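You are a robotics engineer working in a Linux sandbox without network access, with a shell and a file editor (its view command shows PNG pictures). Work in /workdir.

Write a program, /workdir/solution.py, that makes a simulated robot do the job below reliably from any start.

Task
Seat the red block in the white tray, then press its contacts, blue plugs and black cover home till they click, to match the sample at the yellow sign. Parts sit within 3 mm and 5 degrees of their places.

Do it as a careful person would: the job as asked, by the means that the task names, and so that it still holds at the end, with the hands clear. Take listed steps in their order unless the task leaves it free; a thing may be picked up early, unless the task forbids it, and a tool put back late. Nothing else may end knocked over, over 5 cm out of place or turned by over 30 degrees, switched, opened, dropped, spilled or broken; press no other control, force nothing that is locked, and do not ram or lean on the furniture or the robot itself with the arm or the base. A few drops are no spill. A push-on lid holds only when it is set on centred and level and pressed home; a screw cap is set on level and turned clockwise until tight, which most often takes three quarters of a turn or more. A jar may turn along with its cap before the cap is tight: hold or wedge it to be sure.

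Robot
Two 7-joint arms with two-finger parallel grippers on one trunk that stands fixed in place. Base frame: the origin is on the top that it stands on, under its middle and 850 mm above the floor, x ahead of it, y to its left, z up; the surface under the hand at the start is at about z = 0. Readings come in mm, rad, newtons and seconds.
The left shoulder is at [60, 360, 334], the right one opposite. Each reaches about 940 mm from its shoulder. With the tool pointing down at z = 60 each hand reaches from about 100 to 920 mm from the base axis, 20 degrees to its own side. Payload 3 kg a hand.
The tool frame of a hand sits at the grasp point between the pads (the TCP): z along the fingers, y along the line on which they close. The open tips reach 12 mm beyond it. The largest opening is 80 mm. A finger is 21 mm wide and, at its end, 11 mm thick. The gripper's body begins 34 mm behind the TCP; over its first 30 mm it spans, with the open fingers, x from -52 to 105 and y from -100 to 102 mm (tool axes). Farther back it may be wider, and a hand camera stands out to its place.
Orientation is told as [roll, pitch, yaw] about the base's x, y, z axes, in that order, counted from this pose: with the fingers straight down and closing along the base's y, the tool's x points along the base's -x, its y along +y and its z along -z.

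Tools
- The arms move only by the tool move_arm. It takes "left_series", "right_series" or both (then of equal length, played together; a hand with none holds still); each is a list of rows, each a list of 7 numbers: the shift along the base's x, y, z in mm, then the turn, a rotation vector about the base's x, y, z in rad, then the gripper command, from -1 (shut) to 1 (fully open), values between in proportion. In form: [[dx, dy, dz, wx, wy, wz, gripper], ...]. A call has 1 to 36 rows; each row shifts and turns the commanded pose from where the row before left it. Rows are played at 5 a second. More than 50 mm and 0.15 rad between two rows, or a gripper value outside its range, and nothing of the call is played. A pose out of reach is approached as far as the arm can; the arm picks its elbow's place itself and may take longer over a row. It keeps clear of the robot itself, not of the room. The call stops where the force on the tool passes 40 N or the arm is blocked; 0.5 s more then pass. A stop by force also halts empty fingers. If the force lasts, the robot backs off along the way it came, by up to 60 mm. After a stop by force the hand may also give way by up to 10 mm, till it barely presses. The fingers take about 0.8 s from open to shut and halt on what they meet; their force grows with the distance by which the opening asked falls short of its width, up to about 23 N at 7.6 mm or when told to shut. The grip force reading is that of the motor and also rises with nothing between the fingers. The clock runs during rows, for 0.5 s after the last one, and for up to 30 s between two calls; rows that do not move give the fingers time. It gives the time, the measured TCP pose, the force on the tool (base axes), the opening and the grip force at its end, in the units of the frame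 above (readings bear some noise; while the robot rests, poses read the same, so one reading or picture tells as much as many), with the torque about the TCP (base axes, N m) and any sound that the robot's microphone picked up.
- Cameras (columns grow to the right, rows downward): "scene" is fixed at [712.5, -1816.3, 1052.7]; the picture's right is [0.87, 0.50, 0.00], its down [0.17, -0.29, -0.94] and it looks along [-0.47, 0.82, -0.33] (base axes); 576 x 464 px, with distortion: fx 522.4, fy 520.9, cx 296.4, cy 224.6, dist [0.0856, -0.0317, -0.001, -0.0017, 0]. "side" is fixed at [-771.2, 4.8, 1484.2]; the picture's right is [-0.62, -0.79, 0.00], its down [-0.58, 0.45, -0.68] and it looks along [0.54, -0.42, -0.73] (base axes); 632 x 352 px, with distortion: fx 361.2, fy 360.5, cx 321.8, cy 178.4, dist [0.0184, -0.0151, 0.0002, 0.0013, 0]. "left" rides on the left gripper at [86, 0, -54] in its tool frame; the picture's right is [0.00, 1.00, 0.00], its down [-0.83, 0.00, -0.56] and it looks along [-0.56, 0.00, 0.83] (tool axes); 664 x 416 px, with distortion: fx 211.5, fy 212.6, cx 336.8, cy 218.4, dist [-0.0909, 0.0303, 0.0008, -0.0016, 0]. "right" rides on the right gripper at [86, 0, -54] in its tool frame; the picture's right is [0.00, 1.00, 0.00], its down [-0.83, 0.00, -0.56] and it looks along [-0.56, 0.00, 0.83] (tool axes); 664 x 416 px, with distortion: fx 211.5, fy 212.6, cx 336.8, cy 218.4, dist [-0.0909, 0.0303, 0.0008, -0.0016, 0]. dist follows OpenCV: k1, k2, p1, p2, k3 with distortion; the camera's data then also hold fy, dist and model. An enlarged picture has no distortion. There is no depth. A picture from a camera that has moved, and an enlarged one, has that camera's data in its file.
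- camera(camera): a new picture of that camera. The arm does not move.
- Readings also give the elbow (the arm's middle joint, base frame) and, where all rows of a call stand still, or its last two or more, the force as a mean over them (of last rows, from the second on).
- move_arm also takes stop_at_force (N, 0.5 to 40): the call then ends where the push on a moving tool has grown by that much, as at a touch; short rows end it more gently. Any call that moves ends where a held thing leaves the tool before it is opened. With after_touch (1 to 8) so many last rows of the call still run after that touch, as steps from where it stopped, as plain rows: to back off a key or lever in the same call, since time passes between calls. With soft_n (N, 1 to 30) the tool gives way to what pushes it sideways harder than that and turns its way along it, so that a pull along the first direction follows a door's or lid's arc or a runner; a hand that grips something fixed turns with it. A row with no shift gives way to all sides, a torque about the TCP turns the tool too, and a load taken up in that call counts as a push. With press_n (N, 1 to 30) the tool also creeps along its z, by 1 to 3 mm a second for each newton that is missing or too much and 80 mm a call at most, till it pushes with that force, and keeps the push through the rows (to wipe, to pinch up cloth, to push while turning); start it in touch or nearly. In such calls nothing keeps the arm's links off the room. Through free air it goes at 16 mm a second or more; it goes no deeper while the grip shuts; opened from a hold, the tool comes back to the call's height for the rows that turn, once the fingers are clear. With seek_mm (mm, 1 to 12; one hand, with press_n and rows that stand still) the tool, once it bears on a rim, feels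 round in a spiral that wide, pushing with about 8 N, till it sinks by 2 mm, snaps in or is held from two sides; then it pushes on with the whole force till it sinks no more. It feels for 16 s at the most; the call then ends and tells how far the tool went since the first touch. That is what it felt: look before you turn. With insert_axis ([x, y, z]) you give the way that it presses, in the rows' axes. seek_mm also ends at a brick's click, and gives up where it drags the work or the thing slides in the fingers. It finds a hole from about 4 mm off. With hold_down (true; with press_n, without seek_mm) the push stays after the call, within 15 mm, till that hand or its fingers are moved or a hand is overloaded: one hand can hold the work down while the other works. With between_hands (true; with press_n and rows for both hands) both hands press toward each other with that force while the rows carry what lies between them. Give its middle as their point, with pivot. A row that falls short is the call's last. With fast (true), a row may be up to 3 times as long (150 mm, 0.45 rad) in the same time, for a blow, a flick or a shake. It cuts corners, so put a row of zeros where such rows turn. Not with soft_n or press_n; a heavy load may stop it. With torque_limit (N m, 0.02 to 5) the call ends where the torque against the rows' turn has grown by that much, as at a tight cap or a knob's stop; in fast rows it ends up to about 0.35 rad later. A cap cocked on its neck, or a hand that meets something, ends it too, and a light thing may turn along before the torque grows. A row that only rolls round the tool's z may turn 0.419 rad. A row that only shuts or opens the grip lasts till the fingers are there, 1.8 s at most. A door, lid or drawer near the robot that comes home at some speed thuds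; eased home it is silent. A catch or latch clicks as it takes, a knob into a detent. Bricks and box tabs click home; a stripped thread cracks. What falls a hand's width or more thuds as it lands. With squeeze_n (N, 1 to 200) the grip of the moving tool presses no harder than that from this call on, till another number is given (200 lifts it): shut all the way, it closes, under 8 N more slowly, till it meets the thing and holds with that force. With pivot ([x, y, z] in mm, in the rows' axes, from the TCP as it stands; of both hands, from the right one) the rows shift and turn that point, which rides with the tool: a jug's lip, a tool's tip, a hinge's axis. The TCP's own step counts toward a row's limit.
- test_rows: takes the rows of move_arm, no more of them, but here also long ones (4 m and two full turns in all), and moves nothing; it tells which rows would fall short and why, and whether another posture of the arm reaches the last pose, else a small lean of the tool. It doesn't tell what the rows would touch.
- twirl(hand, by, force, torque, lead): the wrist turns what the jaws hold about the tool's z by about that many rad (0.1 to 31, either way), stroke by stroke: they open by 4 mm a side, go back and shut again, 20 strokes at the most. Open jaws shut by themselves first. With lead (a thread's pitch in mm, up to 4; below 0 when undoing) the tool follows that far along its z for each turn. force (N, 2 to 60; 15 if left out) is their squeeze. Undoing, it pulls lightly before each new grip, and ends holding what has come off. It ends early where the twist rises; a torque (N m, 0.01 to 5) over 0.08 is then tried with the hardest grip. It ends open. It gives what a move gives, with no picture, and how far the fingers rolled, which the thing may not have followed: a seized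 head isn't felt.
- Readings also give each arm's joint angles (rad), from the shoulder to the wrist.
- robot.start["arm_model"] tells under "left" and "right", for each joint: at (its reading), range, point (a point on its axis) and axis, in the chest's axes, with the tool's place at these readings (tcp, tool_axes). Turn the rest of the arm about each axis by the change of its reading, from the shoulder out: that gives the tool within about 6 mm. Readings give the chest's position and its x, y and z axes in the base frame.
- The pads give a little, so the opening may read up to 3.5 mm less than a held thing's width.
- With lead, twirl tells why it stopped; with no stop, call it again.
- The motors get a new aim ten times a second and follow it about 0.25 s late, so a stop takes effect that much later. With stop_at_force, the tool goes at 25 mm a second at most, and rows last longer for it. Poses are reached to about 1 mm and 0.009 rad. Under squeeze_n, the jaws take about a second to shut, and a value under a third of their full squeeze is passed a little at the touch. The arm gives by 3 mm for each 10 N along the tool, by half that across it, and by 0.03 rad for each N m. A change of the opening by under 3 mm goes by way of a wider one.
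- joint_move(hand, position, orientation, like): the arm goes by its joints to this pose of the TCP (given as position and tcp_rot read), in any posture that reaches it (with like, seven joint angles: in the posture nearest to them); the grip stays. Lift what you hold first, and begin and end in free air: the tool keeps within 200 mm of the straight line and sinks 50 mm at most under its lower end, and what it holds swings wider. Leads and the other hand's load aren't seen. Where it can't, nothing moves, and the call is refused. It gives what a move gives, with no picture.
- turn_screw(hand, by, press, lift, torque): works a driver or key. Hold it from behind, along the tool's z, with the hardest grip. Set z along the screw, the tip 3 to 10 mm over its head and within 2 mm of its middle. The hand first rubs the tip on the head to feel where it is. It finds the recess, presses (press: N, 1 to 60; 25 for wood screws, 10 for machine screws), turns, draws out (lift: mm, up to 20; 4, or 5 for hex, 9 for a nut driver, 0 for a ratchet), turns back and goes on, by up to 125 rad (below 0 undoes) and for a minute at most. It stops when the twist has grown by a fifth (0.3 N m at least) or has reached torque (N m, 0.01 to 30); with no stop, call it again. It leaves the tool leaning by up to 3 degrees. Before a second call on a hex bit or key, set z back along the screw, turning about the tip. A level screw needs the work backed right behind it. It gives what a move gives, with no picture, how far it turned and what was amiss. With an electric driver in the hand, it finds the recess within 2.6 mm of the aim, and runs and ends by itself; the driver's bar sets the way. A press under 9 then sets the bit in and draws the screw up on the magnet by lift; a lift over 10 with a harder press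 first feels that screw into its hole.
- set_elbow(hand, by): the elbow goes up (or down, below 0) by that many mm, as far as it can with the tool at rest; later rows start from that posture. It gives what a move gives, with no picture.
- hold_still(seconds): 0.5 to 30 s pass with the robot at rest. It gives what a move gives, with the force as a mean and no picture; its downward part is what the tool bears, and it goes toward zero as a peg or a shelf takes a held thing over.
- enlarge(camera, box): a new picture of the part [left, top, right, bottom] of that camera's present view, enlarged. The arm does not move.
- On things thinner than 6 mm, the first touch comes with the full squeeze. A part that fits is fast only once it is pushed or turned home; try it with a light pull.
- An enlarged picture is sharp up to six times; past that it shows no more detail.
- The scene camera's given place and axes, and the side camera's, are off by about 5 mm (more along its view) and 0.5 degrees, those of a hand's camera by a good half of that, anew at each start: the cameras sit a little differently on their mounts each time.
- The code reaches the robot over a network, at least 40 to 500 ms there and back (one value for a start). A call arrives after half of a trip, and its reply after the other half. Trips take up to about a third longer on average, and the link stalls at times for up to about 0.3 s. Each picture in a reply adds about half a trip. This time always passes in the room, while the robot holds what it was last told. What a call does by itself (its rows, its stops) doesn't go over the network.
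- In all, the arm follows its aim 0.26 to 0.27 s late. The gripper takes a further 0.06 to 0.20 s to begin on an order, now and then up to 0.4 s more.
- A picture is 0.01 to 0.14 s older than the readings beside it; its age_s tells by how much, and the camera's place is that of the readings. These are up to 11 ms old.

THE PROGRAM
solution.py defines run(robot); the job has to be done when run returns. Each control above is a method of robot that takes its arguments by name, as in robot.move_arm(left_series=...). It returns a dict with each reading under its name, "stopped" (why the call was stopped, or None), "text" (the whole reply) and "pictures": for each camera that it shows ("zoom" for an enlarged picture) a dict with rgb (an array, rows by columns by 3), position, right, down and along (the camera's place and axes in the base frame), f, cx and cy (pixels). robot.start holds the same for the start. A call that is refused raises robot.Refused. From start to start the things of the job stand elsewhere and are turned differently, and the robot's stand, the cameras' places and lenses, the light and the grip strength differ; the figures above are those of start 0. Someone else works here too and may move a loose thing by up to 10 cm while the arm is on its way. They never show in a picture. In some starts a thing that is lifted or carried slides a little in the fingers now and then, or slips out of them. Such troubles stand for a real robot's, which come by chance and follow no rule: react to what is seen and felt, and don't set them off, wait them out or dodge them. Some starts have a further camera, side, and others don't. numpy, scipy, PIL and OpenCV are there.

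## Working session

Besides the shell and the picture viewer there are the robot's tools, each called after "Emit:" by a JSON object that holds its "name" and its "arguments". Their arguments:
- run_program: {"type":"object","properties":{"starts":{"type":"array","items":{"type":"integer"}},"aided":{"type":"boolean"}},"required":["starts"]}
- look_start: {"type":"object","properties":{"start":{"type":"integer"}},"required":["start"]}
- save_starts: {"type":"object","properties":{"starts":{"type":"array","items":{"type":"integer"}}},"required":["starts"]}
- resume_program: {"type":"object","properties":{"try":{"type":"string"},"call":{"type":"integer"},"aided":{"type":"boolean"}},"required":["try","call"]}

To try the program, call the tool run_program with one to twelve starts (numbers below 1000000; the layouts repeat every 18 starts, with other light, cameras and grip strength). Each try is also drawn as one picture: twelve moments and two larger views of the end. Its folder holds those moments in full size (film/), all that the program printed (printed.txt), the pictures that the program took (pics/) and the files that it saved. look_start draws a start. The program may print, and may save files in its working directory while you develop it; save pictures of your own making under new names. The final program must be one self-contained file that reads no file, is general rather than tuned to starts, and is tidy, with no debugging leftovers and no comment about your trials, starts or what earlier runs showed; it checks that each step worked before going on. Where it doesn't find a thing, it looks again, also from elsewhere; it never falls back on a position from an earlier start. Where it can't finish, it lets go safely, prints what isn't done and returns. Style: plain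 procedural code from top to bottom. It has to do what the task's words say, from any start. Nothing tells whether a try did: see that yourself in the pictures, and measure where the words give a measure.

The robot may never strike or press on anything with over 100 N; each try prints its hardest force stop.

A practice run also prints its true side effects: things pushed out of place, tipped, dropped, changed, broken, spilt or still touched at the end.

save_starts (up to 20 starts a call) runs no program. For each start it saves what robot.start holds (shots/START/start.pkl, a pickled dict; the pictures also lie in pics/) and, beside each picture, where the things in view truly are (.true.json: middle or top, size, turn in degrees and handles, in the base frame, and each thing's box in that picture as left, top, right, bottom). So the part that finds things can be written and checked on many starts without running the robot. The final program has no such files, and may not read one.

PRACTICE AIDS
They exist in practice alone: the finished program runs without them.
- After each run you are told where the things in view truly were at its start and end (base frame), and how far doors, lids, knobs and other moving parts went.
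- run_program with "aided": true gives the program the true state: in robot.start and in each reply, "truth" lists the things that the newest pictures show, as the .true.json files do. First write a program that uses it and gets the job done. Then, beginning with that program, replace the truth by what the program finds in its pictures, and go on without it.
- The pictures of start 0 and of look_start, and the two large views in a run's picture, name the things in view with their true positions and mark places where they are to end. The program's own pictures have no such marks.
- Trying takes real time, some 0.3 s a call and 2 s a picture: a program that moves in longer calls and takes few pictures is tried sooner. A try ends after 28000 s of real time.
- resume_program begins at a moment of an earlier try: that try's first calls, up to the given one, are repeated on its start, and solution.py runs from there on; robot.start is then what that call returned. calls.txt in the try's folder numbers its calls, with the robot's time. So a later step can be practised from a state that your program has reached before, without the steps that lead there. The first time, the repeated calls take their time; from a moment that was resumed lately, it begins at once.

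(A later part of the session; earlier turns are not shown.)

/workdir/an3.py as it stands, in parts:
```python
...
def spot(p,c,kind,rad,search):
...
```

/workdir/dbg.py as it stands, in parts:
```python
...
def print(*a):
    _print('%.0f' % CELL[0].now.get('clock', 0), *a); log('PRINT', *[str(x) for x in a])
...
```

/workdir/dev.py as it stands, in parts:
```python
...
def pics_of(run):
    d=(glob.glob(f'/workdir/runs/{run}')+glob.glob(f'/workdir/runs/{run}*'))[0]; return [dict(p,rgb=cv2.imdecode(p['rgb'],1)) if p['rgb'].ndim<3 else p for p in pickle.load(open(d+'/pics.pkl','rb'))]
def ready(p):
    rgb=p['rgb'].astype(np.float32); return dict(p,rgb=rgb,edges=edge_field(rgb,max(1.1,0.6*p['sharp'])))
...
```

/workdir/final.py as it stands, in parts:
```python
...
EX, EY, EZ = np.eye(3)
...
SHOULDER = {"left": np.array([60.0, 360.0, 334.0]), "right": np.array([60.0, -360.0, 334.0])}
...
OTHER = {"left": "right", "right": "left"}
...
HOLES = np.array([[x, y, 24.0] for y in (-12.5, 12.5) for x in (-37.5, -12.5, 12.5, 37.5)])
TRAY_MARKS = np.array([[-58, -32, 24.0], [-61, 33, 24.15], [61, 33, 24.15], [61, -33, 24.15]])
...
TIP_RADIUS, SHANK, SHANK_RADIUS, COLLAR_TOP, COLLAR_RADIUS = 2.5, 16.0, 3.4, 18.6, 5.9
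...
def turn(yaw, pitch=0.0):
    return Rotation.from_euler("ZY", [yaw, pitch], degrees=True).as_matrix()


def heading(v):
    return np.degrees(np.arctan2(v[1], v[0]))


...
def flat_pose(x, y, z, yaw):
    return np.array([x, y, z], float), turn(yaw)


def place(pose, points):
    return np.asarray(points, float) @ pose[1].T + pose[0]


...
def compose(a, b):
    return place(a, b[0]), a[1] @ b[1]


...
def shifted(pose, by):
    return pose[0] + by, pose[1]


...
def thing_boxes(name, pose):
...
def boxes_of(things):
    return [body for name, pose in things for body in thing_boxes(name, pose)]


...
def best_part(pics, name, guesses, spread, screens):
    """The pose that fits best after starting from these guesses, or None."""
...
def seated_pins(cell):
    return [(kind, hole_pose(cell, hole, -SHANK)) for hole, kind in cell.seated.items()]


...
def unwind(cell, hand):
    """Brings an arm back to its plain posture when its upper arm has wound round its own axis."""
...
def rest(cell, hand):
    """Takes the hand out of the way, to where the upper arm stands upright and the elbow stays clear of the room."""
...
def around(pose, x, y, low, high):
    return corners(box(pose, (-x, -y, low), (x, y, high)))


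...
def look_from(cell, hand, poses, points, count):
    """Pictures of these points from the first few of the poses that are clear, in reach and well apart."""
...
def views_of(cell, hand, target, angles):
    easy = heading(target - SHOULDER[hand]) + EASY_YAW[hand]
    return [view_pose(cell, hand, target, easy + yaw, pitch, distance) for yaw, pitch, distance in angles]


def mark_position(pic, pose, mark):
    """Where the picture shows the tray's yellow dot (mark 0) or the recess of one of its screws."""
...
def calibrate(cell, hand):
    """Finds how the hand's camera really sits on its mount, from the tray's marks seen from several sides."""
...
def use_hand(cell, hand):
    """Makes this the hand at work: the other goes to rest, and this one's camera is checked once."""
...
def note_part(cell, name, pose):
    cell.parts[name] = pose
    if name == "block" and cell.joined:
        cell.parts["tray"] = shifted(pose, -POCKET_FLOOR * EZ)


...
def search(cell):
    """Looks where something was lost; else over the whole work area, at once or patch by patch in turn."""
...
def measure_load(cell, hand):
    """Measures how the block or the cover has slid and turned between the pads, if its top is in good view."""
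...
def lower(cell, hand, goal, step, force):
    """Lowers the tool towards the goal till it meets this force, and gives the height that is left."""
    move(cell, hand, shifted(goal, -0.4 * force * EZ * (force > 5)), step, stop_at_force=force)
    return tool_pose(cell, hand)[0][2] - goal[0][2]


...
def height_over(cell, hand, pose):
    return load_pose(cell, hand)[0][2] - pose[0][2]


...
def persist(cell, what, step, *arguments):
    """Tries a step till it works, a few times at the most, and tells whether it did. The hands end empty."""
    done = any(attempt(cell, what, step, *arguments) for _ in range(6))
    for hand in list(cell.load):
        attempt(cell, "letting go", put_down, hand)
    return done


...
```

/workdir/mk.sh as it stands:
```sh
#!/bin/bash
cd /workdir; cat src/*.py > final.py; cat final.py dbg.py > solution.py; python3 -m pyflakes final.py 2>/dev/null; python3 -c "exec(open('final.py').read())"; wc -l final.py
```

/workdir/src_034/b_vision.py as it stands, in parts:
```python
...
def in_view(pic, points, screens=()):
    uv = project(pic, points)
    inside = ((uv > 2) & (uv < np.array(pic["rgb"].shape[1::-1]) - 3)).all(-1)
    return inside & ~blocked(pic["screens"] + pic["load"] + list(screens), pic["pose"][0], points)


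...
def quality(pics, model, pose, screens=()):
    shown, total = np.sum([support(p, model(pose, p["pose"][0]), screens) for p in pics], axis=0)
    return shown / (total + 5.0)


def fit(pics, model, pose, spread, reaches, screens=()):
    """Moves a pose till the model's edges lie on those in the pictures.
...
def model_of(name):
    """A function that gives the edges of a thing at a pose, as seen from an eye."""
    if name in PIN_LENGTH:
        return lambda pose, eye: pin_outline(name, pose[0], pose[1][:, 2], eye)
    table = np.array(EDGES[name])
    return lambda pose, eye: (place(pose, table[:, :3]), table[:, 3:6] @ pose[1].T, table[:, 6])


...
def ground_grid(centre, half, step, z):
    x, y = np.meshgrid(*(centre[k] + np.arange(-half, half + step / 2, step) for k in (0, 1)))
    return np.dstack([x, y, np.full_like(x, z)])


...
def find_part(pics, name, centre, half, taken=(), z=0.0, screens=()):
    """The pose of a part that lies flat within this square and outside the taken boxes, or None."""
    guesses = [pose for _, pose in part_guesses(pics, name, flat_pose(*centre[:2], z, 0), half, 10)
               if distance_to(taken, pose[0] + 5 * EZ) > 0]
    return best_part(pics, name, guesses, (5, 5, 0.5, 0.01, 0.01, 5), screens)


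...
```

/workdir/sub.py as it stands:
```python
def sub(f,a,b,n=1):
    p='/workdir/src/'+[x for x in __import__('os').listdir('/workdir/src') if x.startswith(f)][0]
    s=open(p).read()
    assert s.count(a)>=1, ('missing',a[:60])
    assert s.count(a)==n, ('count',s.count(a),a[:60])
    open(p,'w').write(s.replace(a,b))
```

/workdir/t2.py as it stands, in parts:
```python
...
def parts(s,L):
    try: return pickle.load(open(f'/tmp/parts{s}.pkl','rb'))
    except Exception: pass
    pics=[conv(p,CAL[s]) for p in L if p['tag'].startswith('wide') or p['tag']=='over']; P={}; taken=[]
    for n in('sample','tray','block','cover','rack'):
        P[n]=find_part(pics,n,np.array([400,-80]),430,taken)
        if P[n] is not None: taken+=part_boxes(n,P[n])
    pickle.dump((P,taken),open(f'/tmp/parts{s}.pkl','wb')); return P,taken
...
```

View /tmp/m.png

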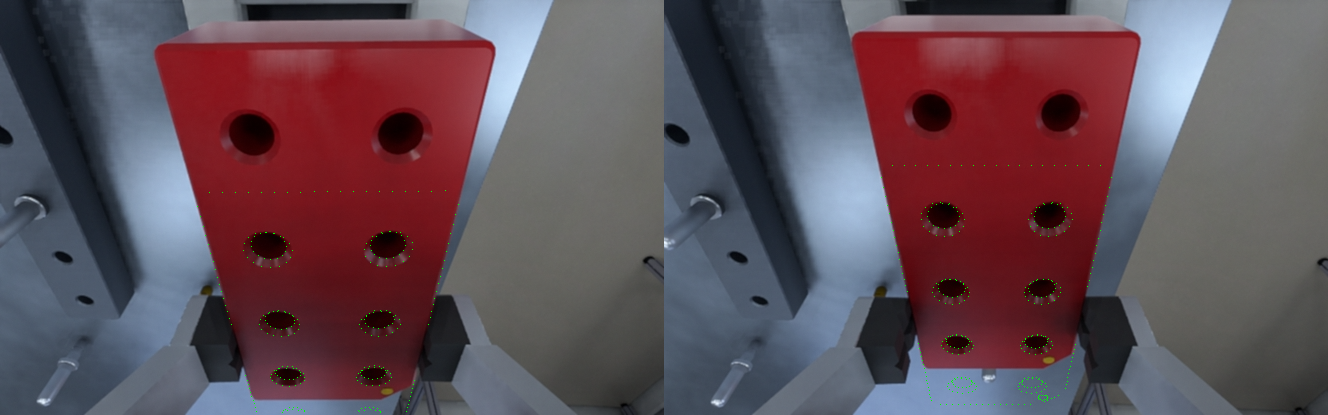

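```bash
cd /workdir && cat sub.py && cat > p1.py <<'E'
from sub import sub
sub('e','''    """Finds how the hand's camera really sits on its mount, from the tray's marks seen from several sides."""
    centre = place(cell.parts["tray"], [0, 0, 24])
    angles = [(-100, 0, 200), (0, 30, 220), (100, 0, 190), (10, 0, 170), (-55, 10, 220), (55, 10, 220), (-20, 15, 260)]
    pics = look_from(cell, hand, views_of(cell, hand, centre, angles), around(cell.parts["tray"], 84, 56, 24, 24), 4)
    screens = boxes_of(seated_pins(cell) + [part for part in cell.parts.items() if part[0] == "block"])
    seen = []
    for pic in pics:
        tray = find_part([pic], "tray", centre, 90, screens=screens)
        if tray is not None:
            tray = fit([pic], model_of("tray"), tray, (3, 3, 5, 1, 1, 2), (1.5, 1, 0.7), screens)
            shown = in_view(pic, place(tray, TRAY_MARKS), screens)
            seen += [(pic, mark, mark_position(pic, tray, mark)) for mark in np.flatnonzero(shown)]
''','''    """Finds how the hand's camera really sits on its mount, from the empty tray's marks seen from several sides.

    Each further attempt looks from other sides.
    """
    use_hand(cell, hand)
    centre, aside = place(cell.parts["tray"], [0, 0, 24]), 12 * cell.checks[hand] * (-1) ** cell.checks[hand]
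    cell.checks[hand] += 1
    angles = [(-100, 0, 200), (0, 30, 220), (100, 0, 190), (10, 0, 170), (-55, 10, 220), (55, 10, 220), (-20, 15, 260)]
    views = views_of(cell, hand, centre, np.add(angles, [aside, 0, 0]))
    seen = []
    for pic in look_from(cell, hand, views, around(cell.parts["tray"], 84, 56, 24, 24), 4):
        tray = find_part([pic], "tray", centre, 130)
        if tray is not None:
            cell.parts["tray"] = tray
            tray = fit([pic], model_of("tray"), tray, (3, 3, 5, 1, 1, 2), (1.5, 1, 0.7))
            shown = in_view(pic, place(tray, TRAY_MARKS))
            seen += [(pic, mark, mark_position(pic, tray, mark)) for mark in np.flatnonzero(shown)]
''')
sub('e','''    x = np.r_[np.zeros(6), centre[:2], heading(cell.parts["tray"][1][:, 0])]''','''    x = np.r_[np.zeros(6), cell.parts["tray"][0][:2], heading(cell.parts["tray"][1][:, 0])]''')
sub('e','''def use_hand(cell, hand):
    """Makes this the hand at work: the other goes to rest, and this one's camera is checked once."""
    rest(cell, OTHER[hand])
    cell.hand = hand
    unwind(cell, hand)
    if hand not in cell.correction:
        calibrate(cell, hand)


''','')
sub('d','''def effort(hand, pose):''','''def use_hand(cell, hand):
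    """Makes this the hand at work, and sends the other to rest."""
    rest(cell, OTHER[hand])
    cell.hand = hand
    unwind(cell, hand)


def effort(hand, pose):''')
sub('d','''crossing / 15 + 3 * (hand != cell.hand)''','''crossing / 15 + 3 * (hand != cell.hand) + 20 * (hand not in cell.correction)''')
sub('e','''    """Both hands: first the one at work, unless the other is much nearer to this spot."""
    return sorted(SHOULDER, key=lambda hand: np.linalg.norm(spot - SHOULDER[hand]) - 330 * (hand == cell.hand))''',
'''    """Both hands: first the one at work, unless its camera is unchecked or the other is much nearer to this spot."""
    return sorted(SHOULDER, key=lambda hand: (hand not in cell.correction,
                                              np.linalg.norm(spot - SHOULDER[hand]) - 330 * (hand == cell.hand)))''')
sub('f','''    if taker not in cell.correction:
        use_hand(cell, taker)
''','')
sub('f','''    screens, model = boxes_of(seated_pins(cell)), model_of(name)
    pose = fit([pic], model, cell.parts[name], (3, 3, 0.1, 0.01, 0.01, 2), (2.5, 1.5, 1, 0.6, 0.5), screens)
''','''    screens, model = boxes_of(seated_pins(cell)), model_of(name)
    guesses = [shifted(cell.parts[name], by) for by in ground_grid((0, 0), 4, 4, 0.0).reshape(-1, 3)]
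    pose = max((fit([pic], model, guess, (3, 3, 0.1, 0.01, 0.01, 2), (2.5, 1.5, 1, 0.6, 0.5), screens) for guess in guesses),
               key=lambda option: quality([pic], model, option, screens))
''')
sub('f','''        if any(lower(cell, hand, goal, 2.0, force) < 3.5 for force in (7.0, 9.0)):
            break
''','''        if all(lower(cell, hand, goal, 2.0, force) > 3.5 for force in (7.0, 9.0)):
            measure_load(cell, hand)
        if height_over(cell, hand, seat) < 3.5:
            break
''')
sub('f','''def make_room(cell):''','''def check_left_camera(cell):
    """The job goes on even if this fails; the right hand is then used wherever it can be."""
    persist(cell, "checking the left camera", calibrate, "left")


def make_room(cell):''')
sub('f','''(get_bearings, survey, read_sample)''','''(get_bearings, check_left_camera, survey, read_sample)''')
sub('f','''        surveys=0, searches=0,''','''        checks={hand: 0 for hand in SHOULDER}, surveys=0, searches=0,''')
E
python3 p1.py && ./mk.sh && grep -n "screens" src/b_vision.py | sed -n 1,40p | cut -c1-150; awk 'length>125{print FILENAME": "FNR": "length}' src/*.py
```

```text
def sub(f,a,b,n=1):
    p='/workdir/src/'+[x for x in __import__('os').listdir('/workdir/src') if x.startswith(f)][0]
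    s=open(p).read()
    assert s.count(a)>=1, ('missing',a[:60])
    assert s.count(a)==n, ('count',s.count(a),a[:60])
    open(p,'w').write(s.replace(a,b))
1700 final.py
16:def in_view(pic, points, screens=()):
19:    return inside & ~blocked(pic["screens"] + pic["load"] + list(screens), pic["pose"][0], points)
22:def colours(pics, points, screens=()):
24:    found = [sample(p["rgb"], project(p, points))[in_view(p, points, screens)] for p in pics]
34:def hue_at(pics, points, name, screens=()):
35:    rgb = colours(pics, points, screens)
48:def support(pic, edges, screens=()):
54:    weights = weights * in_view(pic, points, screens)
58:def quality(pics, model, pose, screens=()):
59:    shown, total = np.sum([support(p, model(pose, p["pose"][0]), screens) for p in pics], axis=0)
63:def fit(pics, model, pose, spread, reaches, screens=()):
75:            keep = (weights > 0) & in_view(pic, points, screens)
223:def looks_like(pics, name, pose, screens):
226:    if (hue_at(pics, top, "red", screens) > 0.2) != (name == "block"):
231:def best_part(pics, name, guesses, spread, screens):
235:        pose = fit(pics, model, pose, spread, (3, 2, 1), screens)
238:        pose = fit(pics, model, pose, spread, (1.5, 1, 0.7), screens)
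239:        score = quality(pics, model, pose, screens)
240:        if score > best and looks_like(pics, name, pose, screens):
245:def find_part(pics, name, centre, half, taken=(), z=0.0, screens=()):
249:    return best_part(pics, name, guesses, (5, 5, 0.5, 0.01, 0.01, 5), screens)
src/d_motion.py: 226: 128
src/f_skills.py: 54: 127
src/f_skills.py: 149: 126
```

```bash
cd /workdir && grep -n "find_part(" src/*.py | cut -c1-170; cat > p2.py <<'E'
from sub import sub
sub('b','''def find_part(pics, name, centre, half, taken=(), z=0.0, screens=()):''','''def find_part(pics, name, centre, half, taken=(), z=0.0):''')
sub('b','''    return best_part(pics, name, guesses, (5, 5, 0.5, 0.01, 0.01, 5), screens)''','''    return best_part(pics, name, guesses, (5, 5, 0.5, 0.01, 0.01, 5), ())''')
sub('e','''find_part([pic], "tray", centre, 130)''','''find_part([pic], "tray", centre, 110, thing_boxes("sample", cell.parts["sample"]))''')
sub('d','''            cost += 3 * load ** 4 + turning / 120 + crossing / 15 + 3 * (hand != cell.hand) + 20 * (hand not in cell.correction)
''','''            cost += 3 * load ** 4 + turning / 120 + crossing / 15
            cost += 3 * (hand != cell.hand) + 20 * (hand not in cell.correction)
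''')
E
python3 p2.py; ./mk.sh
cat > y5.py <<'E'
from y1 import *
import re,os
from multiprocessing import Pool
def job(d):
    out=[]; P=pics_of(os.path.basename(d)); rng=np.random.default_rng(0)
    for l in open(d+'/trace.txt'):
        m=re.search(r' base pic(\d+) <(.*?)\|(.*?)> ([\d.]+)',l)
        if not m: continue
        p=ready(P[int(m[1])]); st=p['state']; pos=np.array(m[2].split(),float); name='block' if pos[2]>5 else 'tray'
        res=flat_pose(*pos,float(m[3].split()[0])); blk=st['parts'].get('block')
        screens=boxes_of([(kk,compose(blk,(HOLES[h]-SHANK*EZ,np.eye(3)))) for h,kk in st['seated'].items()]); model=model_of(name)
        r=[]
        for start in (st['parts'][name],shifted(st['parts'][name],turn(rng.uniform(0,360))@EX*5.5)):
            fits=[fit([p],model,shifted(start,by),(3,3,.1,.01,.01,2),(2.5,1.5,1,.6,.5),screens) for by in ground_grid((0,0),4,4,0.0).reshape(-1,3)]
            q=[quality([p],model,f,screens) for f in fits]; b=int(np.argmax(q))
            r+=[np.linalg.norm(fits[4][0]-res[0]),q[4],np.linalg.norm(fits[b][0]-res[0]),q[b]]
        out.append((d,int(m[1]),len(st['seated']),float(m[4]),*r))
    return out
if __name__=='__main__':
    with Pool(2) as pool: R=sum(pool.map(job,sorted(glob.glob('runs/03[24]_*'))),[])
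    A=np.array([r[2:] for r in R]); print(len(A))
    print('plain: single off',np.percentile(A[:,2],[50,90,100]),'multi off',np.percentile(A[:,4],[50,90,99,100]))
    print('moved: single off>1',(A[:,6]>1).mean(),'accepted',((A[:,6]>1)&(A[:,7]>.4)).mean(),'multi off>1',(A[:,8]>1).mean(),np.percentile(A[:,8],[50,90,99,100]))
    for r in R:
        if r[6]>.4 or r[10]>.6: print(r[:3],np.round(r[3:],2))
E
OMP_NUM_THREADS=1 timeout 560 python3 y5.py
```

```text
src/b_vision.py:245:def find_part(pics, name, centre, half, taken=(), z=0.0, screens=()):
src/e_look.py:132:        tray = find_part([pic], "tray", centre, 130)
src/e_look.py:167:        pose = find_part(pics, name, centre, half, boxes_of(others), POCKET_FLOOR * (len(pair) - 1))
src/e_look.py:293:        pose = find_part(pics, "sample", target, 90) if pics else None
1701 final.py
242
plain: single off [0.05 0.06 0.08] multi off [0.05 0.08 1.14 1.18]
moved: single off>1 0.9710743801652892 accepted 0.13636363636363635 multi off>1 0.012396694214876033 [0.05 0.07 0.93 1.22]
('runs/032_start402', 52, 7) [0.65 0.03 0.66 1.18 0.69 7.67 0.05 0.05 0.66]
('runs/032_start405', 25, 1) [0.85 0.05 0.85 0.05 0.85 8.13 0.02 1.22 0.61]
('runs/032_start407', 56, 8) [0.77 0.03 0.74 1.16 0.78 3.14 0.35 0.05 0.74]
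('runs/032_start408', 49, 7) [0.66 0.02 0.62 1.12 0.66 1.33 0.44 1.11 0.66]
('runs/032_start418', 61, 8) [0.81 0.05 0.81 0.42 0.83 3.64 0.35 0.07 0.81]
('runs/032_start429', 59, 8) [0.71 0.04 0.75 0.04 0.75 6.95 0.2  0.68 0.76]
('runs/034_start1043', 51, 6) [ 0.64  0.03  0.63  0.52  0.66  7.25 -0.04  0.03  0.63]
('runs/034_start1054', 53, 8) [0.85 0.06 0.84 1.16 0.84 7.03 0.12 1.16 0.84]
('runs/034_start1120', 49, 5) [0.84 0.06 0.83 0.4  0.84 5.34 0.01 0.06 0.83]
```

```bash
cd /workdir && cat > p3.py <<'E'
from sub import sub
sub('f','''    screens, model = boxes_of(seated_pins(cell)), model_of(name)
    guesses = [shifted(cell.parts[name], by) for by in ground_grid((0, 0), 4, 4, 0.0).reshape(-1, 3)]
    pose = max((fit([pic], model, guess, (3, 3, 0.1, 0.01, 0.01, 2), (2.5, 1.5, 1, 0.6, 0.5), screens) for guess in guesses),
               key=lambda option: quality([pic], model, option, screens))
    if quality([pic], model, pose, screens) > 0.4:
        note_part(cell, name, pose)
    elif not cell.base_doubted:
''','''    screens, model, known, best = boxes_of(seated_pins(cell)), model_of(name), cell.parts[name], 0.4
    for by in sorted(ground_grid((0, 0), 4, 4, 0.0).reshape(-1, 3), key=np.linalg.norm):
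        pose = fit([pic], model, shifted(known, by), (3, 3, 0.1, 0.01, 0.01, 2), (2.5, 1.5, 1, 0.6, 0.5), screens)
        score = quality([pic], model, pose, screens)
        if score > best:
            best = score
            note_part(cell, name, pose)
        if best > 0.55:
            break
    if cell.parts[name] is known and not cell.base_doubted:
''')
E
python3 p3.py; ./mk.sh; sed -n '/^def refit_base/,/^def aim_for/p' final.py
cat > test_block2.py <<'E'


def survey(cell, _s=survey):
    _s(cell)
def read_sample(cell): cell.pattern = []
def make_room(cell): pass
def seat_cover(cell): pass
E
cat final.py dbg.py test_block2.py > solution.py
```

```text
1704 final.py
def refit_base(cell, pic, name):
    """Measures the tray, or the block in it, once more."""
    screens, model, known, best = boxes_of(seated_pins(cell)), model_of(name), cell.parts[name], 0.4
    for by in sorted(ground_grid((0, 0), 4, 4, 0.0).reshape(-1, 3), key=np.linalg.norm):
        pose = fit([pic], model, shifted(known, by), (3, 3, 0.1, 0.01, 0.01, 2), (2.5, 1.5, 1, 0.6, 0.5), screens)
        score = quality([pic], model, pose, screens)
        if score > best:
            best = score
            note_part(cell, name, pose)
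        if best > 0.55:
            break
    if cell.parts[name] is known and not cell.base_doubted:
        cell.base_doubted = True
        survey(cell)
        raise Trouble("the tray is no longer where it was")
    cell.base_doubted = False


def aim_for(cell, pose, yaws):
```

Emit:
{"name": "run_program", "arguments": {"starts": [5001,5004,601,602,603,604,605,606,607], "aided": true}}

```text
start 5001: the program ran to its end; ended at 144 s after 70 calls; force stops 0; side effects: none; picture: runs/036_start5001/film.png
truly, at the start (base frame, mm): white tray middle [456.0, 52.0, 12.0], turned 140.0 degrees; red block middle [578.0, -87.0, 12.0], turned -147.0 degrees; silver contact middle [461.0, -178.0, 21.0], turned -90.0 degrees; silver contact middle [545.0, -36.0, 21.0], turned 41.0 degrees; blue plug middle [319.0, -58.0, 19.0], turned -55.0 degrees; silver contact middle [391.0, -59.0, 25.0], turned 135.0 degrees; silver contact middle [322.0, 98.0, 21.0], turned -61.0 degrees; gold contact middle [483.0, -68.0, 21.0], turned -89.0 degrees; black cover middle [345.0, 172.0, 10.0], turned -59.0 degrees; hopper lid middle [539.0, -470.0, 140.0], turned to -0.0 degrees (shut 0.0, open 112.0); contact rack middle [357.0, -25.0, 10.0], turned 135.0 degrees; backlight button middle [653.0, -455.0, 34.0], slid to -0.0 (shut 0.0, open 4.0)
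truly, at the end (base frame, mm): white tray middle [456.0, 52.0, 12.0], turned 140.0 degrees; red block middle [456.0, 52.0, 27.0], turned 140.0 degrees; silver contact middle [461.0, -178.0, 21.0], turned -90.0 degrees; gold contact middle [289.0, -31.0, 6.0], turned 125.0 degrees; silver contact middle [545.0, -36.0, 21.0], turned 41.0 degrees; blue plug middle [319.0, -58.0, 19.0], turned -55.0 degrees; blue plug middle [225.0, 68.0, 19.0], turned 147.0 degrees; silver contact middle [391.0, -59.0, 25.0], turned 135.0 degrees; silver contact middle [322.0, 98.0, 21.0], turned -61.0 degrees; gold contact middle [483.0, -68.0, 21.0], turned -89.0 degrees; black cover middle [345.0, 172.0, 10.0], turned -59.0 degrees; hopper lid middle [539.0, -470.0, 140.0], turned to -0.0 degrees (shut 0.0, open 112.0); backlight button middle [653.0, -455.0, 34.0], slid to -0.0 (shut 0.0, open 4.0)
truly, parts that move: hopper lid turns from 0 (shut) to 112 (open) degrees: -0 at the start, -0 to -0 on the way, -0 at the end; backlight button slides from 0 (shut) to 4 (open) mm: -0 at the start, -0 to -0 on the way, -0 at the end
144 Done.
real 366 cpu 56 pics 20 clicks 0

start 5004: the program ran to its end; ended at 228 s after 108 calls; force stops 0; side effects: none; picture: runs/036_start5004/film.png
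truly, at the start (base frame, mm): white tray middle [415.0, 71.0, 12.0], turned -27.0 degrees; red block middle [563.0, -60.0, 12.0], turned -141.0 degrees; silver contact middle [505.0, -178.0, 21.0], turned 174.0 degrees; gold contact middle [323.0, -94.0, 21.0], turned 111.0 degrees; silver contact middle [414.0, -81.0, 25.0], turned 135.0 degrees; blue plug middle [254.0, 2.0, 19.0], turned -114.0 degrees; blue plug middle [207.0, 88.0, 19.0], turned 80.0 degrees; silver contact middle [478.0, -161.0, 21.0], turned 143.0 degrees; silver contact middle [401.0, -129.0, 21.0], turned 100.0 degrees; gold contact middle [254.0, 98.0, 21.0], turned -19.0 degrees; black cover middle [306.0, 226.0, 10.0], turned -55.0 degrees; hopper lid middle [539.0, -470.0, 140.0], turned to -0.0 degrees (shut 0.0, open 112.0); backlight button middle [653.0, -455.0, 34.0], slid to -0.0 (shut 0.0, open 4.0); contact rack middle [357.0, -25.0, 10.0], turned 135.0 degrees
truly, at the end (base frame, mm): white tray middle [415.0, 71.0, 12.0], turned -27.0 degrees; red block middle [415.0, 71.0, 27.0], turned -27.0 degrees; silver contact middle [505.0, -178.0, 21.0], turned 174.0 degrees; gold contact middle [323.0, -94.0, 21.0], turned 111.0 degrees; silver contact middle [414.0, -81.0, 25.0], turned 135.0 degrees; blue plug middle [254.0, 2.0, 19.0], turned -114.0 degrees; blue plug middle [207.0, 88.0, 19.0], turned 80.0 degrees; silver contact middle [478.0, -161.0, 21.0], turned 143.0 degrees; silver contact middle [401.0, -129.0, 21.0], turned 100.0 degrees; gold contact middle [254.0, 98.0, 21.0], turned -19.0 degrees; black cover middle [306.0, 226.0, 10.0], turned -55.0 degrees; hopper lid middle [539.0, -470.0, 140.0], turned to -0.0 degrees (shut 0.0, open 112.0); backlight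 button middle [653.0, -455.0, 34.0], slid to -0.0 (shut 0.0, open 4.0)
truly, parts that move: hopper lid turns from 0 (shut) to 112 (open) degrees: -0 at the start, -0 to -0 on the way, -0 at the end; backlight button slides from 0 (shut) to 4 (open) mm: -0 at the start, -0 to -0 on the way, -0 at the end
52 checking the left camera: the tray's marks were not seen well enough to check the camera
149 block: it slipped out of the fingers
228 Done.
real 511 cpu 107 pics 31 clicks 0

start 601: the program ran to its end; ended at 159 s after 70 calls; force stops 0; side effects: none; picture: runs/036_start601/film.png
truly, at the start (base frame, mm): white tray middle [524.0, -23.0, 12.0], turned 122.0 degrees; red block middle [635.0, -147.0, 12.0], turned 13.0 degrees; silver contact middle [459.0, -191.0, 21.0], turned -90.0 degrees; gold contact middle [441.0, -60.0, 21.0], turned -73.0 degrees; silver contact middle [483.0, -95.0, 21.0], turned 18.0 degrees; blue plug middle [378.0, 50.0, 19.0], turned -143.0 degrees; silver contact middle [406.0, -139.0, 21.0], turned 75.0 degrees; gold contact middle [328.0, -57.0, 21.0], turned 160.0 degrees; black cover middle [355.0, 130.0, 10.0], turned 75.0 degrees; hopper lid middle [574.0, -505.0, 140.0], turned to -0.0 degrees (shut 0.0, open 112.0); backlight button middle [688.0, -490.0, 34.0], slid to -0.0 (shut 0.0, open 4.0); contact rack middle [392.0, -60.0, 10.0], turned 135.0 degrees; straight pin middle [459.0, -627.0, 110.0], turned 158.0 degrees
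truly, at the end (base frame, mm): white tray middle [524.0, -23.0, 12.0], turned 122.0 degrees; red block middle [525.0, -23.0, 27.0], turned 122.0 degrees; silver contact middle [459.0, -191.0, 21.0], turned -90.0 degrees; gold contact middle [441.0, -60.0, 21.0], turned -73.0 degrees; silver contact middle [483.0, -95.0, 21.0], turned 18.0 degrees; blue plug middle [232.0, 10.0, 19.0], turned 96.0 degrees; blue plug middle [378.0, 50.0, 19.0], turned -143.0 degrees; silver contact middle [406.0, -139.0, 21.0], turned 75.0 degrees; silver contact middle [284.0, -91.0, 21.0], turned -110.0 degrees; gold contact middle [328.0, -57.0, 21.0], turned 160.0 degrees; black cover middle [355.0, 130.0, 10.0], turned 75.0 degrees; hopper lid middle [574.0, -505.0, 140.0], turned to -0.0 degrees (shut 0.0, open 112.0); backlight button middle [688.0, -490.0, 34.0], slid to -0.0 (shut 0.0, open 4.0)
truly, parts that move: hopper lid turns from 0 (shut) to 112 (open) degrees: -0 at the start, -0 to -0 on the way, -0 at the end; backlight button slides from 0 (shut) to 4 (open) mm: -0 at the start, -0 to -0 on the way, -0 at the end
159 Done.
real 358 cpu 55 pics 20 clicks 0

start 602: the program ran to its end; ended at 139 s after 69 calls; force stops 0; side effects: none; picture: runs/036_start602/film.png
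truly, at the start (base frame, mm): white tray middle [499.0, 71.0, 12.0], turned 135.0 degrees; red block middle [594.0, -57.0, 12.0], turned -81.0 degrees; silver contact middle [539.0, -159.0, 21.0], turned 14.0 degrees; gold contact middle [330.0, -106.0, 21.0], turned 122.0 degrees; silver contact middle [463.0, -120.0, 21.0], turned -15.0 degrees; blue plug middle [386.0, 120.0, 19.0], turned -151.0 degrees; blue plug middle [324.0, -16.0, 19.0], turned -74.0 degrees; silver contact middle [449.0, 22.0, 21.0], turned 10.0 degrees; silver contact middle [548.0, -118.0, 21.0], turned -48.0 degrees; gold contact middle [355.0, 100.0, 21.0], turned -110.0 degrees; black cover middle [350.0, 222.0, 10.0], turned 123.0 degrees; hopper lid middle [574.0, -434.0, 140.0], turned to -0.0 degrees (shut 0.0, open 112.0); contact rack middle [392.0, 11.0, 10.0], turned 135.0 degrees; backlight button middle [688.0, -420.0, 34.0], slid to -0.0 (shut 0.0, open 4.0)
truly, at the end (base frame, mm): white tray middle [499.0, 71.0, 12.0], turned 135.0 degrees; red block middle [499.0, 71.0, 27.0], turned 134.0 degrees; silver contact middle [539.0, -159.0, 21.0], turned 14.0 degrees; gold contact middle [330.0, -106.0, 21.0], turned 122.0 degrees; silver contact middle [463.0, -120.0, 21.0], turned -15.0 degrees; blue plug middle [386.0, 120.0, 19.0], turned -151.0 degrees; blue plug middle [324.0, -16.0, 19.0], turned -74.0 degrees; silver contact middle [449.0, 22.0, 21.0], turned 10.0 degrees; silver contact middle [548.0, -118.0, 21.0], turned -48.0 degrees; gold contact middle [355.0, 100.0, 21.0], turned -110.0 degrees; black cover middle [350.0, 222.0, 10.0], turned 123.0 degrees; hopper lid middle [574.0, -434.0, 140.0], turned to -0.0 degrees (shut 0.0, open 112.0); backlight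 button middle [688.0, -420.0, 34.0], slid to -0.0 (shut 0.0, open 4.0)
truly, parts that move: hopper lid turns from 0 (shut) to 112 (open) degrees: -0 at the start, -0 to -0 on the way, -0 at the end; backlight button slides from 0 (shut) to 4 (open) mm: -0 at the start, -0 to -0 on the way, -0 at the end
139 Done.
real 341 cpu 54 pics 20 clicks 0

start 603: the program ran to its end; ended at 157 s after 69 calls; force stops 0; side effects: none; picture: runs/036_start603/film.png
truly, at the start (base frame, mm): white tray middle [469.0, 75.0, 12.0], turned 146.0 degrees; red block middle [571.0, -37.0, 12.0], turned -136.0 degrees; silver contact middle [408.0, -139.0, 21.0], turned -84.0 degrees; gold contact middle [382.0, -67.0, 21.0], turned 33.0 degrees; silver contact middle [452.0, -119.0, 21.0], turned 159.0 degrees; blue plug middle [257.0, 38.0, 19.0], turned 78.0 degrees; blue plug middle [275.0, 69.0, 19.0], turned -30.0 degrees; silver contact middle [406.0, -93.0, 21.0], turned 111.0 degrees; silver contact middle [330.0, -94.0, 21.0], turned 50.0 degrees; gold contact middle [347.0, 123.0, 21.0], turned -62.0 degrees; black cover middle [383.0, 217.0, 10.0], turned -46.0 degrees; hopper lid middle [574.0, -434.0, 140.0], turned to -0.0 degrees (shut 0.0, open 112.0); backlight button middle [688.0, -420.0, 34.0], slid to -0.0 (shut 0.0, open 4.0); straight pin middle [458.0, -565.0, 110.0], turned 179.0 degrees; contact rack middle [392.0, 11.0, 10.0], turned 135.0 degrees
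truly, at the end (base frame, mm): white tray middle [469.0, 75.0, 12.0], turned 146.0 degrees; red block middle [468.0, 75.0, 27.0], turned 146.0 degrees; silver contact middle [408.0, -139.0, 21.0], turned -84.0 degrees; gold contact middle [382.0, -67.0, 21.0], turned 33.0 degrees; silver contact middle [452.0, -119.0, 21.0], turned 159.0 degrees; blue plug middle [257.0, 38.0, 19.0], turned 78.0 degrees; blue plug middle [275.0, 69.0, 19.0], turned -30.0 degrees; silver contact middle [406.0, -93.0, 21.0], turned 111.0 degrees; silver contact middle [330.0, -94.0, 21.0], turned 50.0 degrees; gold contact middle [347.0, 123.0, 21.0], turned -62.0 degrees; black cover middle [383.0, 217.0, 10.0], turned -46.0 degrees; hopper lid middle [574.0, -434.0, 140.0], turned to -0.0 degrees (shut 0.0, open 112.0); backlight button middle [688.0, -420.0, 34.0], slid to -0.0 (shut 0.0, open 4.0)
truly, parts that move: hopper lid turns from 0 (shut) to 112 (open) degrees: -0 at the start, -0 to -0 on the way, -0 at the end; backlight button slides from 0 (shut) to 4 (open) mm: -0 at the start, -0 to -0 on the way, -0 at the end
157 Done.
real 353 cpu 55 pics 20 clicks 0

start 604: the program ran to its end; ended at 56 s after 29 calls; force stops 0; side effects: none; picture: runs/036_start604/film.png
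truly, at the start (base frame, mm): white tray middle [486.0, 23.0, 12.0], turned -143.0 degrees; red block middle [578.0, -119.0, 12.0], turned 100.0 degrees; silver contact middle [425.0, -163.0, 21.0], turned 67.0 degrees; gold contact middle [346.0, -13.0, 25.0], turned 135.0 degrees; silver contact middle [414.0, -81.0, 25.0], turned 135.0 degrees; blue plug middle [407.0, 55.0, 19.0], turned 84.0 degrees; silver contact middle [328.0, -112.0, 21.0], turned 160.0 degrees; silver contact middle [308.0, -50.0, 21.0], turned 41.0 degrees; gold contact middle [435.0, 79.0, 21.0], turned -137.0 degrees; black cover middle [363.0, 144.0, 10.0], turned -126.0 degrees; hopper lid middle [539.0, -470.0, 140.0], turned to -0.0 degrees (shut 0.0, open 112.0); backlight button middle [653.0, -455.0, 34.0], slid to -0.0 (shut 0.0, open 4.0); straight pin middle [451.0, -572.0, 110.0], turned 21.0 degrees; straight pin middle [439.0, -568.0, 110.0], turned 63.0 degrees; contact rack middle [357.0, -25.0, 10.0], turned 135.0 degrees
truly, at the end (base frame, mm): white tray middle [486.0, 23.0, 12.0], turned -143.0 degrees; red block middle [578.0, -119.0, 12.0], turned 100.0 degrees; silver contact middle [425.0, -163.0, 21.0], turned 67.0 degrees; gold contact middle [346.0, -13.0, 25.0], turned 135.0 degrees; silver contact middle [414.0, -81.0, 25.0], turned 135.0 degrees; blue plug middle [213.0, 66.0, 19.0], turned -165.0 degrees; blue plug middle [407.0, 55.0, 19.0], turned 84.0 degrees; silver contact middle [328.0, -112.0, 21.0], turned 160.0 degrees; silver contact middle [308.0, -50.0, 21.0], turned 41.0 degrees; gold contact middle [435.0, 79.0, 21.0], turned -137.0 degrees; black cover middle [363.0, 144.0, 10.0], turned -126.0 degrees; hopper lid middle [539.0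, -470.0, 140.0], turned to -0.0 degrees (shut 0.0, open 112.0); backlight button middle [653.0, -455.0, 34.0], slid to -0.0 (shut 0.0, open 4.0)
truly, parts that move: hopper lid turns from 0 (shut) to 112 (open) degrees: -0 at the start, -0 to -0 on the way, -0 at the end; backlight button slides from 0 (shut) to 4 (open) mm: -0 at the start, -0 to -0 on the way, -0 at the end
5 looking: the tray's marks were not seen well enough to check the camera
13 looking: the tray's marks were not seen well enough to check the camera
20 looking: the tray's marks were not seen well enough to check the camera
26 looking: the tray's marks were not seen well enough to check the camera
33 looking: the tray's marks were not seen well enough to check the camera
47 looking: the tray's marks were not seen well enough to check the camera
56 Not done: the whole job
real 123 cpu 31 pics 7 clicks 0

start 605: the program ran to its end; ended at 159 s after 71 calls; force stops 0; side effects: none; picture: runs/036_start605/film.png
truly, at the start (base frame, mm): white tray middle [432.0, 63.0, 12.0], turned -64.0 degrees; red block middle [575.0, -137.0, 12.0], turned -102.0 degrees; silver contact middle [507.0, -75.0, 21.0], turned -33.0 degrees; silver contact middle [310.0, -60.0, 21.0], turned -79.0 degrees; blue plug middle [339.0, 40.0, 19.0], turned -127.0 degrees; silver contact middle [391.0, -59.0, 25.0], turned 135.0 degrees; silver contact middle [532.0, -5.0, 21.0], turned -55.0 degrees; black cover middle [345.0, 148.0, 10.0], turned -136.0 degrees; contact rack middle [357.0, -25.0, 10.0], turned 135.0 degrees; hopper lid middle [539.0, -470.0, 140.0], turned to -0.0 degrees (shut 0.0, open 112.0); backlight button middle [653.0, -455.0, 34.0], slid to -0.0 (shut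 0.0, open 4.0)
truly, at the end (base frame, mm): white tray middle [432.0, 63.0, 12.0], turned -64.0 degrees; red block middle [432.0, 63.0, 27.0], turned -64.0 degrees; silver contact middle [507.0, -75.0, 21.0], turned -33.0 degrees; gold contact middle [262.0, 12.0, 21.0], turned -150.0 degrees; silver contact middle [310.0, -60.0, 21.0], turned -79.0 degrees; blue plug middle [339.0, 40.0, 19.0], turned -127.0 degrees; blue plug middle [299.0, 198.0, 19.0], turned 34.0 degrees; silver contact middle [391.0, -59.0, 25.0], turned 135.0 degrees; silver contact middle [532.0, -5.0, 21.0], turned -55.0 degrees; gold contact middle [243.0, -103.0, 21.0], turned -80.0 degrees; black cover middle [345.0, 148.0, 10.0], turned -136.0 degrees; hopper lid middle [539.0, -470.0, 140.0], turned to -0.0 degrees (shut 0.0, open 112.0); backlight button middle [653.0, -455.0, 34.0], slid to -0.0 (shut 0.0, open 4.0)
truly, parts that move: hopper lid turns from 0 (shut) to 112 (open) degrees: -0 at the start, -0 to -0 on the way, -0 at the end; backlight button slides from 0 (shut) to 4 (open) mm: -0 at the start, -0 to -0 on the way, -0 at the end
159 Done.
real 371 cpu 54 pics 20 clicks 0

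start 606: the program ran to its end; ended at 178 s after 88 calls; force stops 0; side effects: none; picture: runs/036_start606/film.png
truly, at the start (base frame, mm): white tray middle [467.0, 36.0, 12.0], turned 139.0 degrees; red block middle [542.0, -104.0, 12.0], turned -125.0 degrees; silver contact middle [383.0, -191.0, 21.0], turned 150.0 degrees; silver contact middle [437.0, -36.0, 21.0], turned 76.0 degrees; silver contact middle [463.0, -64.0, 21.0], turned -175.0 degrees; black cover middle [337.0, 160.0, 10.0], turned -166.0 degrees; hopper lid middle [539.0, -470.0, 140.0], turned to -0.0 degrees (shut 0.0, open 112.0); backlight button middle [653.0, -455.0, 34.0], slid to -0.0 (shut 0.0, open 4.0); straight pin middle [451.0, -572.0, 110.0], turned 21.0 degrees; straight pin middle [439.0, -568.0, 110.0], turned 63.0 degrees; bent pin middle [419.0, -556.0, 110.0], turned 45.0 degrees; straight pin middle [430.0, -572.0, 110.0], turned 72.0 degrees; straight pin middle [423.0, -571.0, 110.0], turned 73.0 degrees; straight pin middle [415.0, -567.0, 110.0], turned 100.0 degrees; straight pin middle [434.0, -581.0, 110.0], turned -177.0 degrees; straight pin middle [434.0, -584.0, 110.0], turned -180.0 degrees
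truly, at the end (base frame, mm): white tray middle [467.0, 36.0, 12.0], turned 139.0 degrees; red block middle [467.0, 36.0, 27.0], turned 139.0 degrees; silver contact middle [383.0, -191.0, 21.0], turned 150.0 degrees; gold contact middle [309.0, -36.0, 21.0], turned -2.0 degrees; silver contact middle [437.0, -36.0, 21.0], turned 76.0 degrees; blue plug middle [186.0, 105.0, 19.0], turned -72.0 degrees; blue plug middle [242.0, 7.0, 19.0], turned -9.0 degrees; silver contact middle [463.0, -64.0, 21.0], turned -175.0 degrees; silver contact middle [346.0, -102.0, 21.0], turned -75.0 degrees; gold contact middle [266.0, -86.0, 21.0], turned 104.0 degrees; black cover middle [337.0, 160.0, 10.0], turned -166.0 degrees; hopper lid middle [539.0, -470.0, 140.0], turned to -0.0 degrees (shut 0.0, open 112.0); backlight button middle [653.0, -455.0, 34.0], slid to -0.0 (shut 0.0, open 4.0)
truly, parts that move: hopper lid turns from 0 (shut) to 112 (open) degrees: -0 at the start, -0 to -0 on the way, -0 at the end; backlight button slides from 0 (shut) to 4 (open) mm: -0 at the start, -0 to -0 on the way, -0 at the end
117 block: it is no longer where it was
178 Done.
real 391 cpu 70 pics 26 clicks 0

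start 607: the program ran to its end; ended at 136 s after 69 calls; force stops 0; side effects: none; picture: runs/036_start607/film.png
truly, at the start (base frame, mm): white tray middle [451.0, 45.0, 12.0], turned -38.0 degrees; red block middle [569.0, -141.0, 12.0], turned 70.0 degrees; silver contact middle [519.0, -75.0, 21.0], turned -153.0 degrees; gold contact middle [329.0, -53.0, 21.0], turned 175.0 degrees; silver contact middle [409.0, -48.0, 25.0], turned -152.0 degrees; silver contact middle [396.0, -10.0, 21.0], turned 116.0 degrees; silver contact middle [369.0, -65.0, 25.0], turned -27.0 degrees; gold contact middle [401.0, -133.0, 21.0], turned -14.0 degrees; black cover middle [356.0, 139.0, 10.0], turned -127.0 degrees; hopper lid middle [539.0, -470.0, 140.0], turned to -0.0 degrees (shut 0.0, open 112.0); contact rack middle [357.0, -25.0, 10.0], turned 135.0 degrees; backlight button middle [653.0, -455.0, 34.0], slid to -0.0 (shut 0.0, open 4.0); straight pin middle [451.0, -572.0, 110.0], turned 21.0 degrees
truly, at the end (base frame, mm): white tray middle [451.0, 45.0, 12.0], turned -38.0 degrees; red block middle [451.0, 45.0, 27.0], turned -38.0 degrees; silver contact middle [519.0, -75.0, 21.0], turned -153.0 degrees; gold contact middle [329.0, -53.0, 21.0], turned 175.0 degrees; silver contact middle [409.0, -48.0, 25.0], turned -152.0 degrees; blue plug middle [220.0, 20.0, 19.0], turned 12.0 degrees; blue plug middle [284.0, 210.0, 19.0], turned 123.0 degrees; silver contact middle [396.0, -10.0, 21.0], turned 116.0 degrees; silver contact middle [369.0, -65.0, 25.0], turned -27.0 degrees; gold contact middle [401.0, -133.0, 21.0], turned -14.0 degrees; black cover middle [356.0, 139.0, 10.0], turned -127.0 degrees; hopper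 lid middle [539.0, -470.0, 140.0], turned to -0.0 degrees (shut 0.0, open 112.0); backlight button middle [653.0, -455.0, 34.0], slid to -0.0 (shut 0.0, open 4.0)
truly, parts that move: hopper lid turns from 0 (shut) to 112 (open) degrees: -0 at the start, -0 to -0 on the way, -0 at the end; backlight button slides from 0 (shut) to 4 (open) mm: -0 at the start, -0 to -0 on the way, -0 at the end
136 Done.
real 346 cpu 54 pics 20 clicks 0
```

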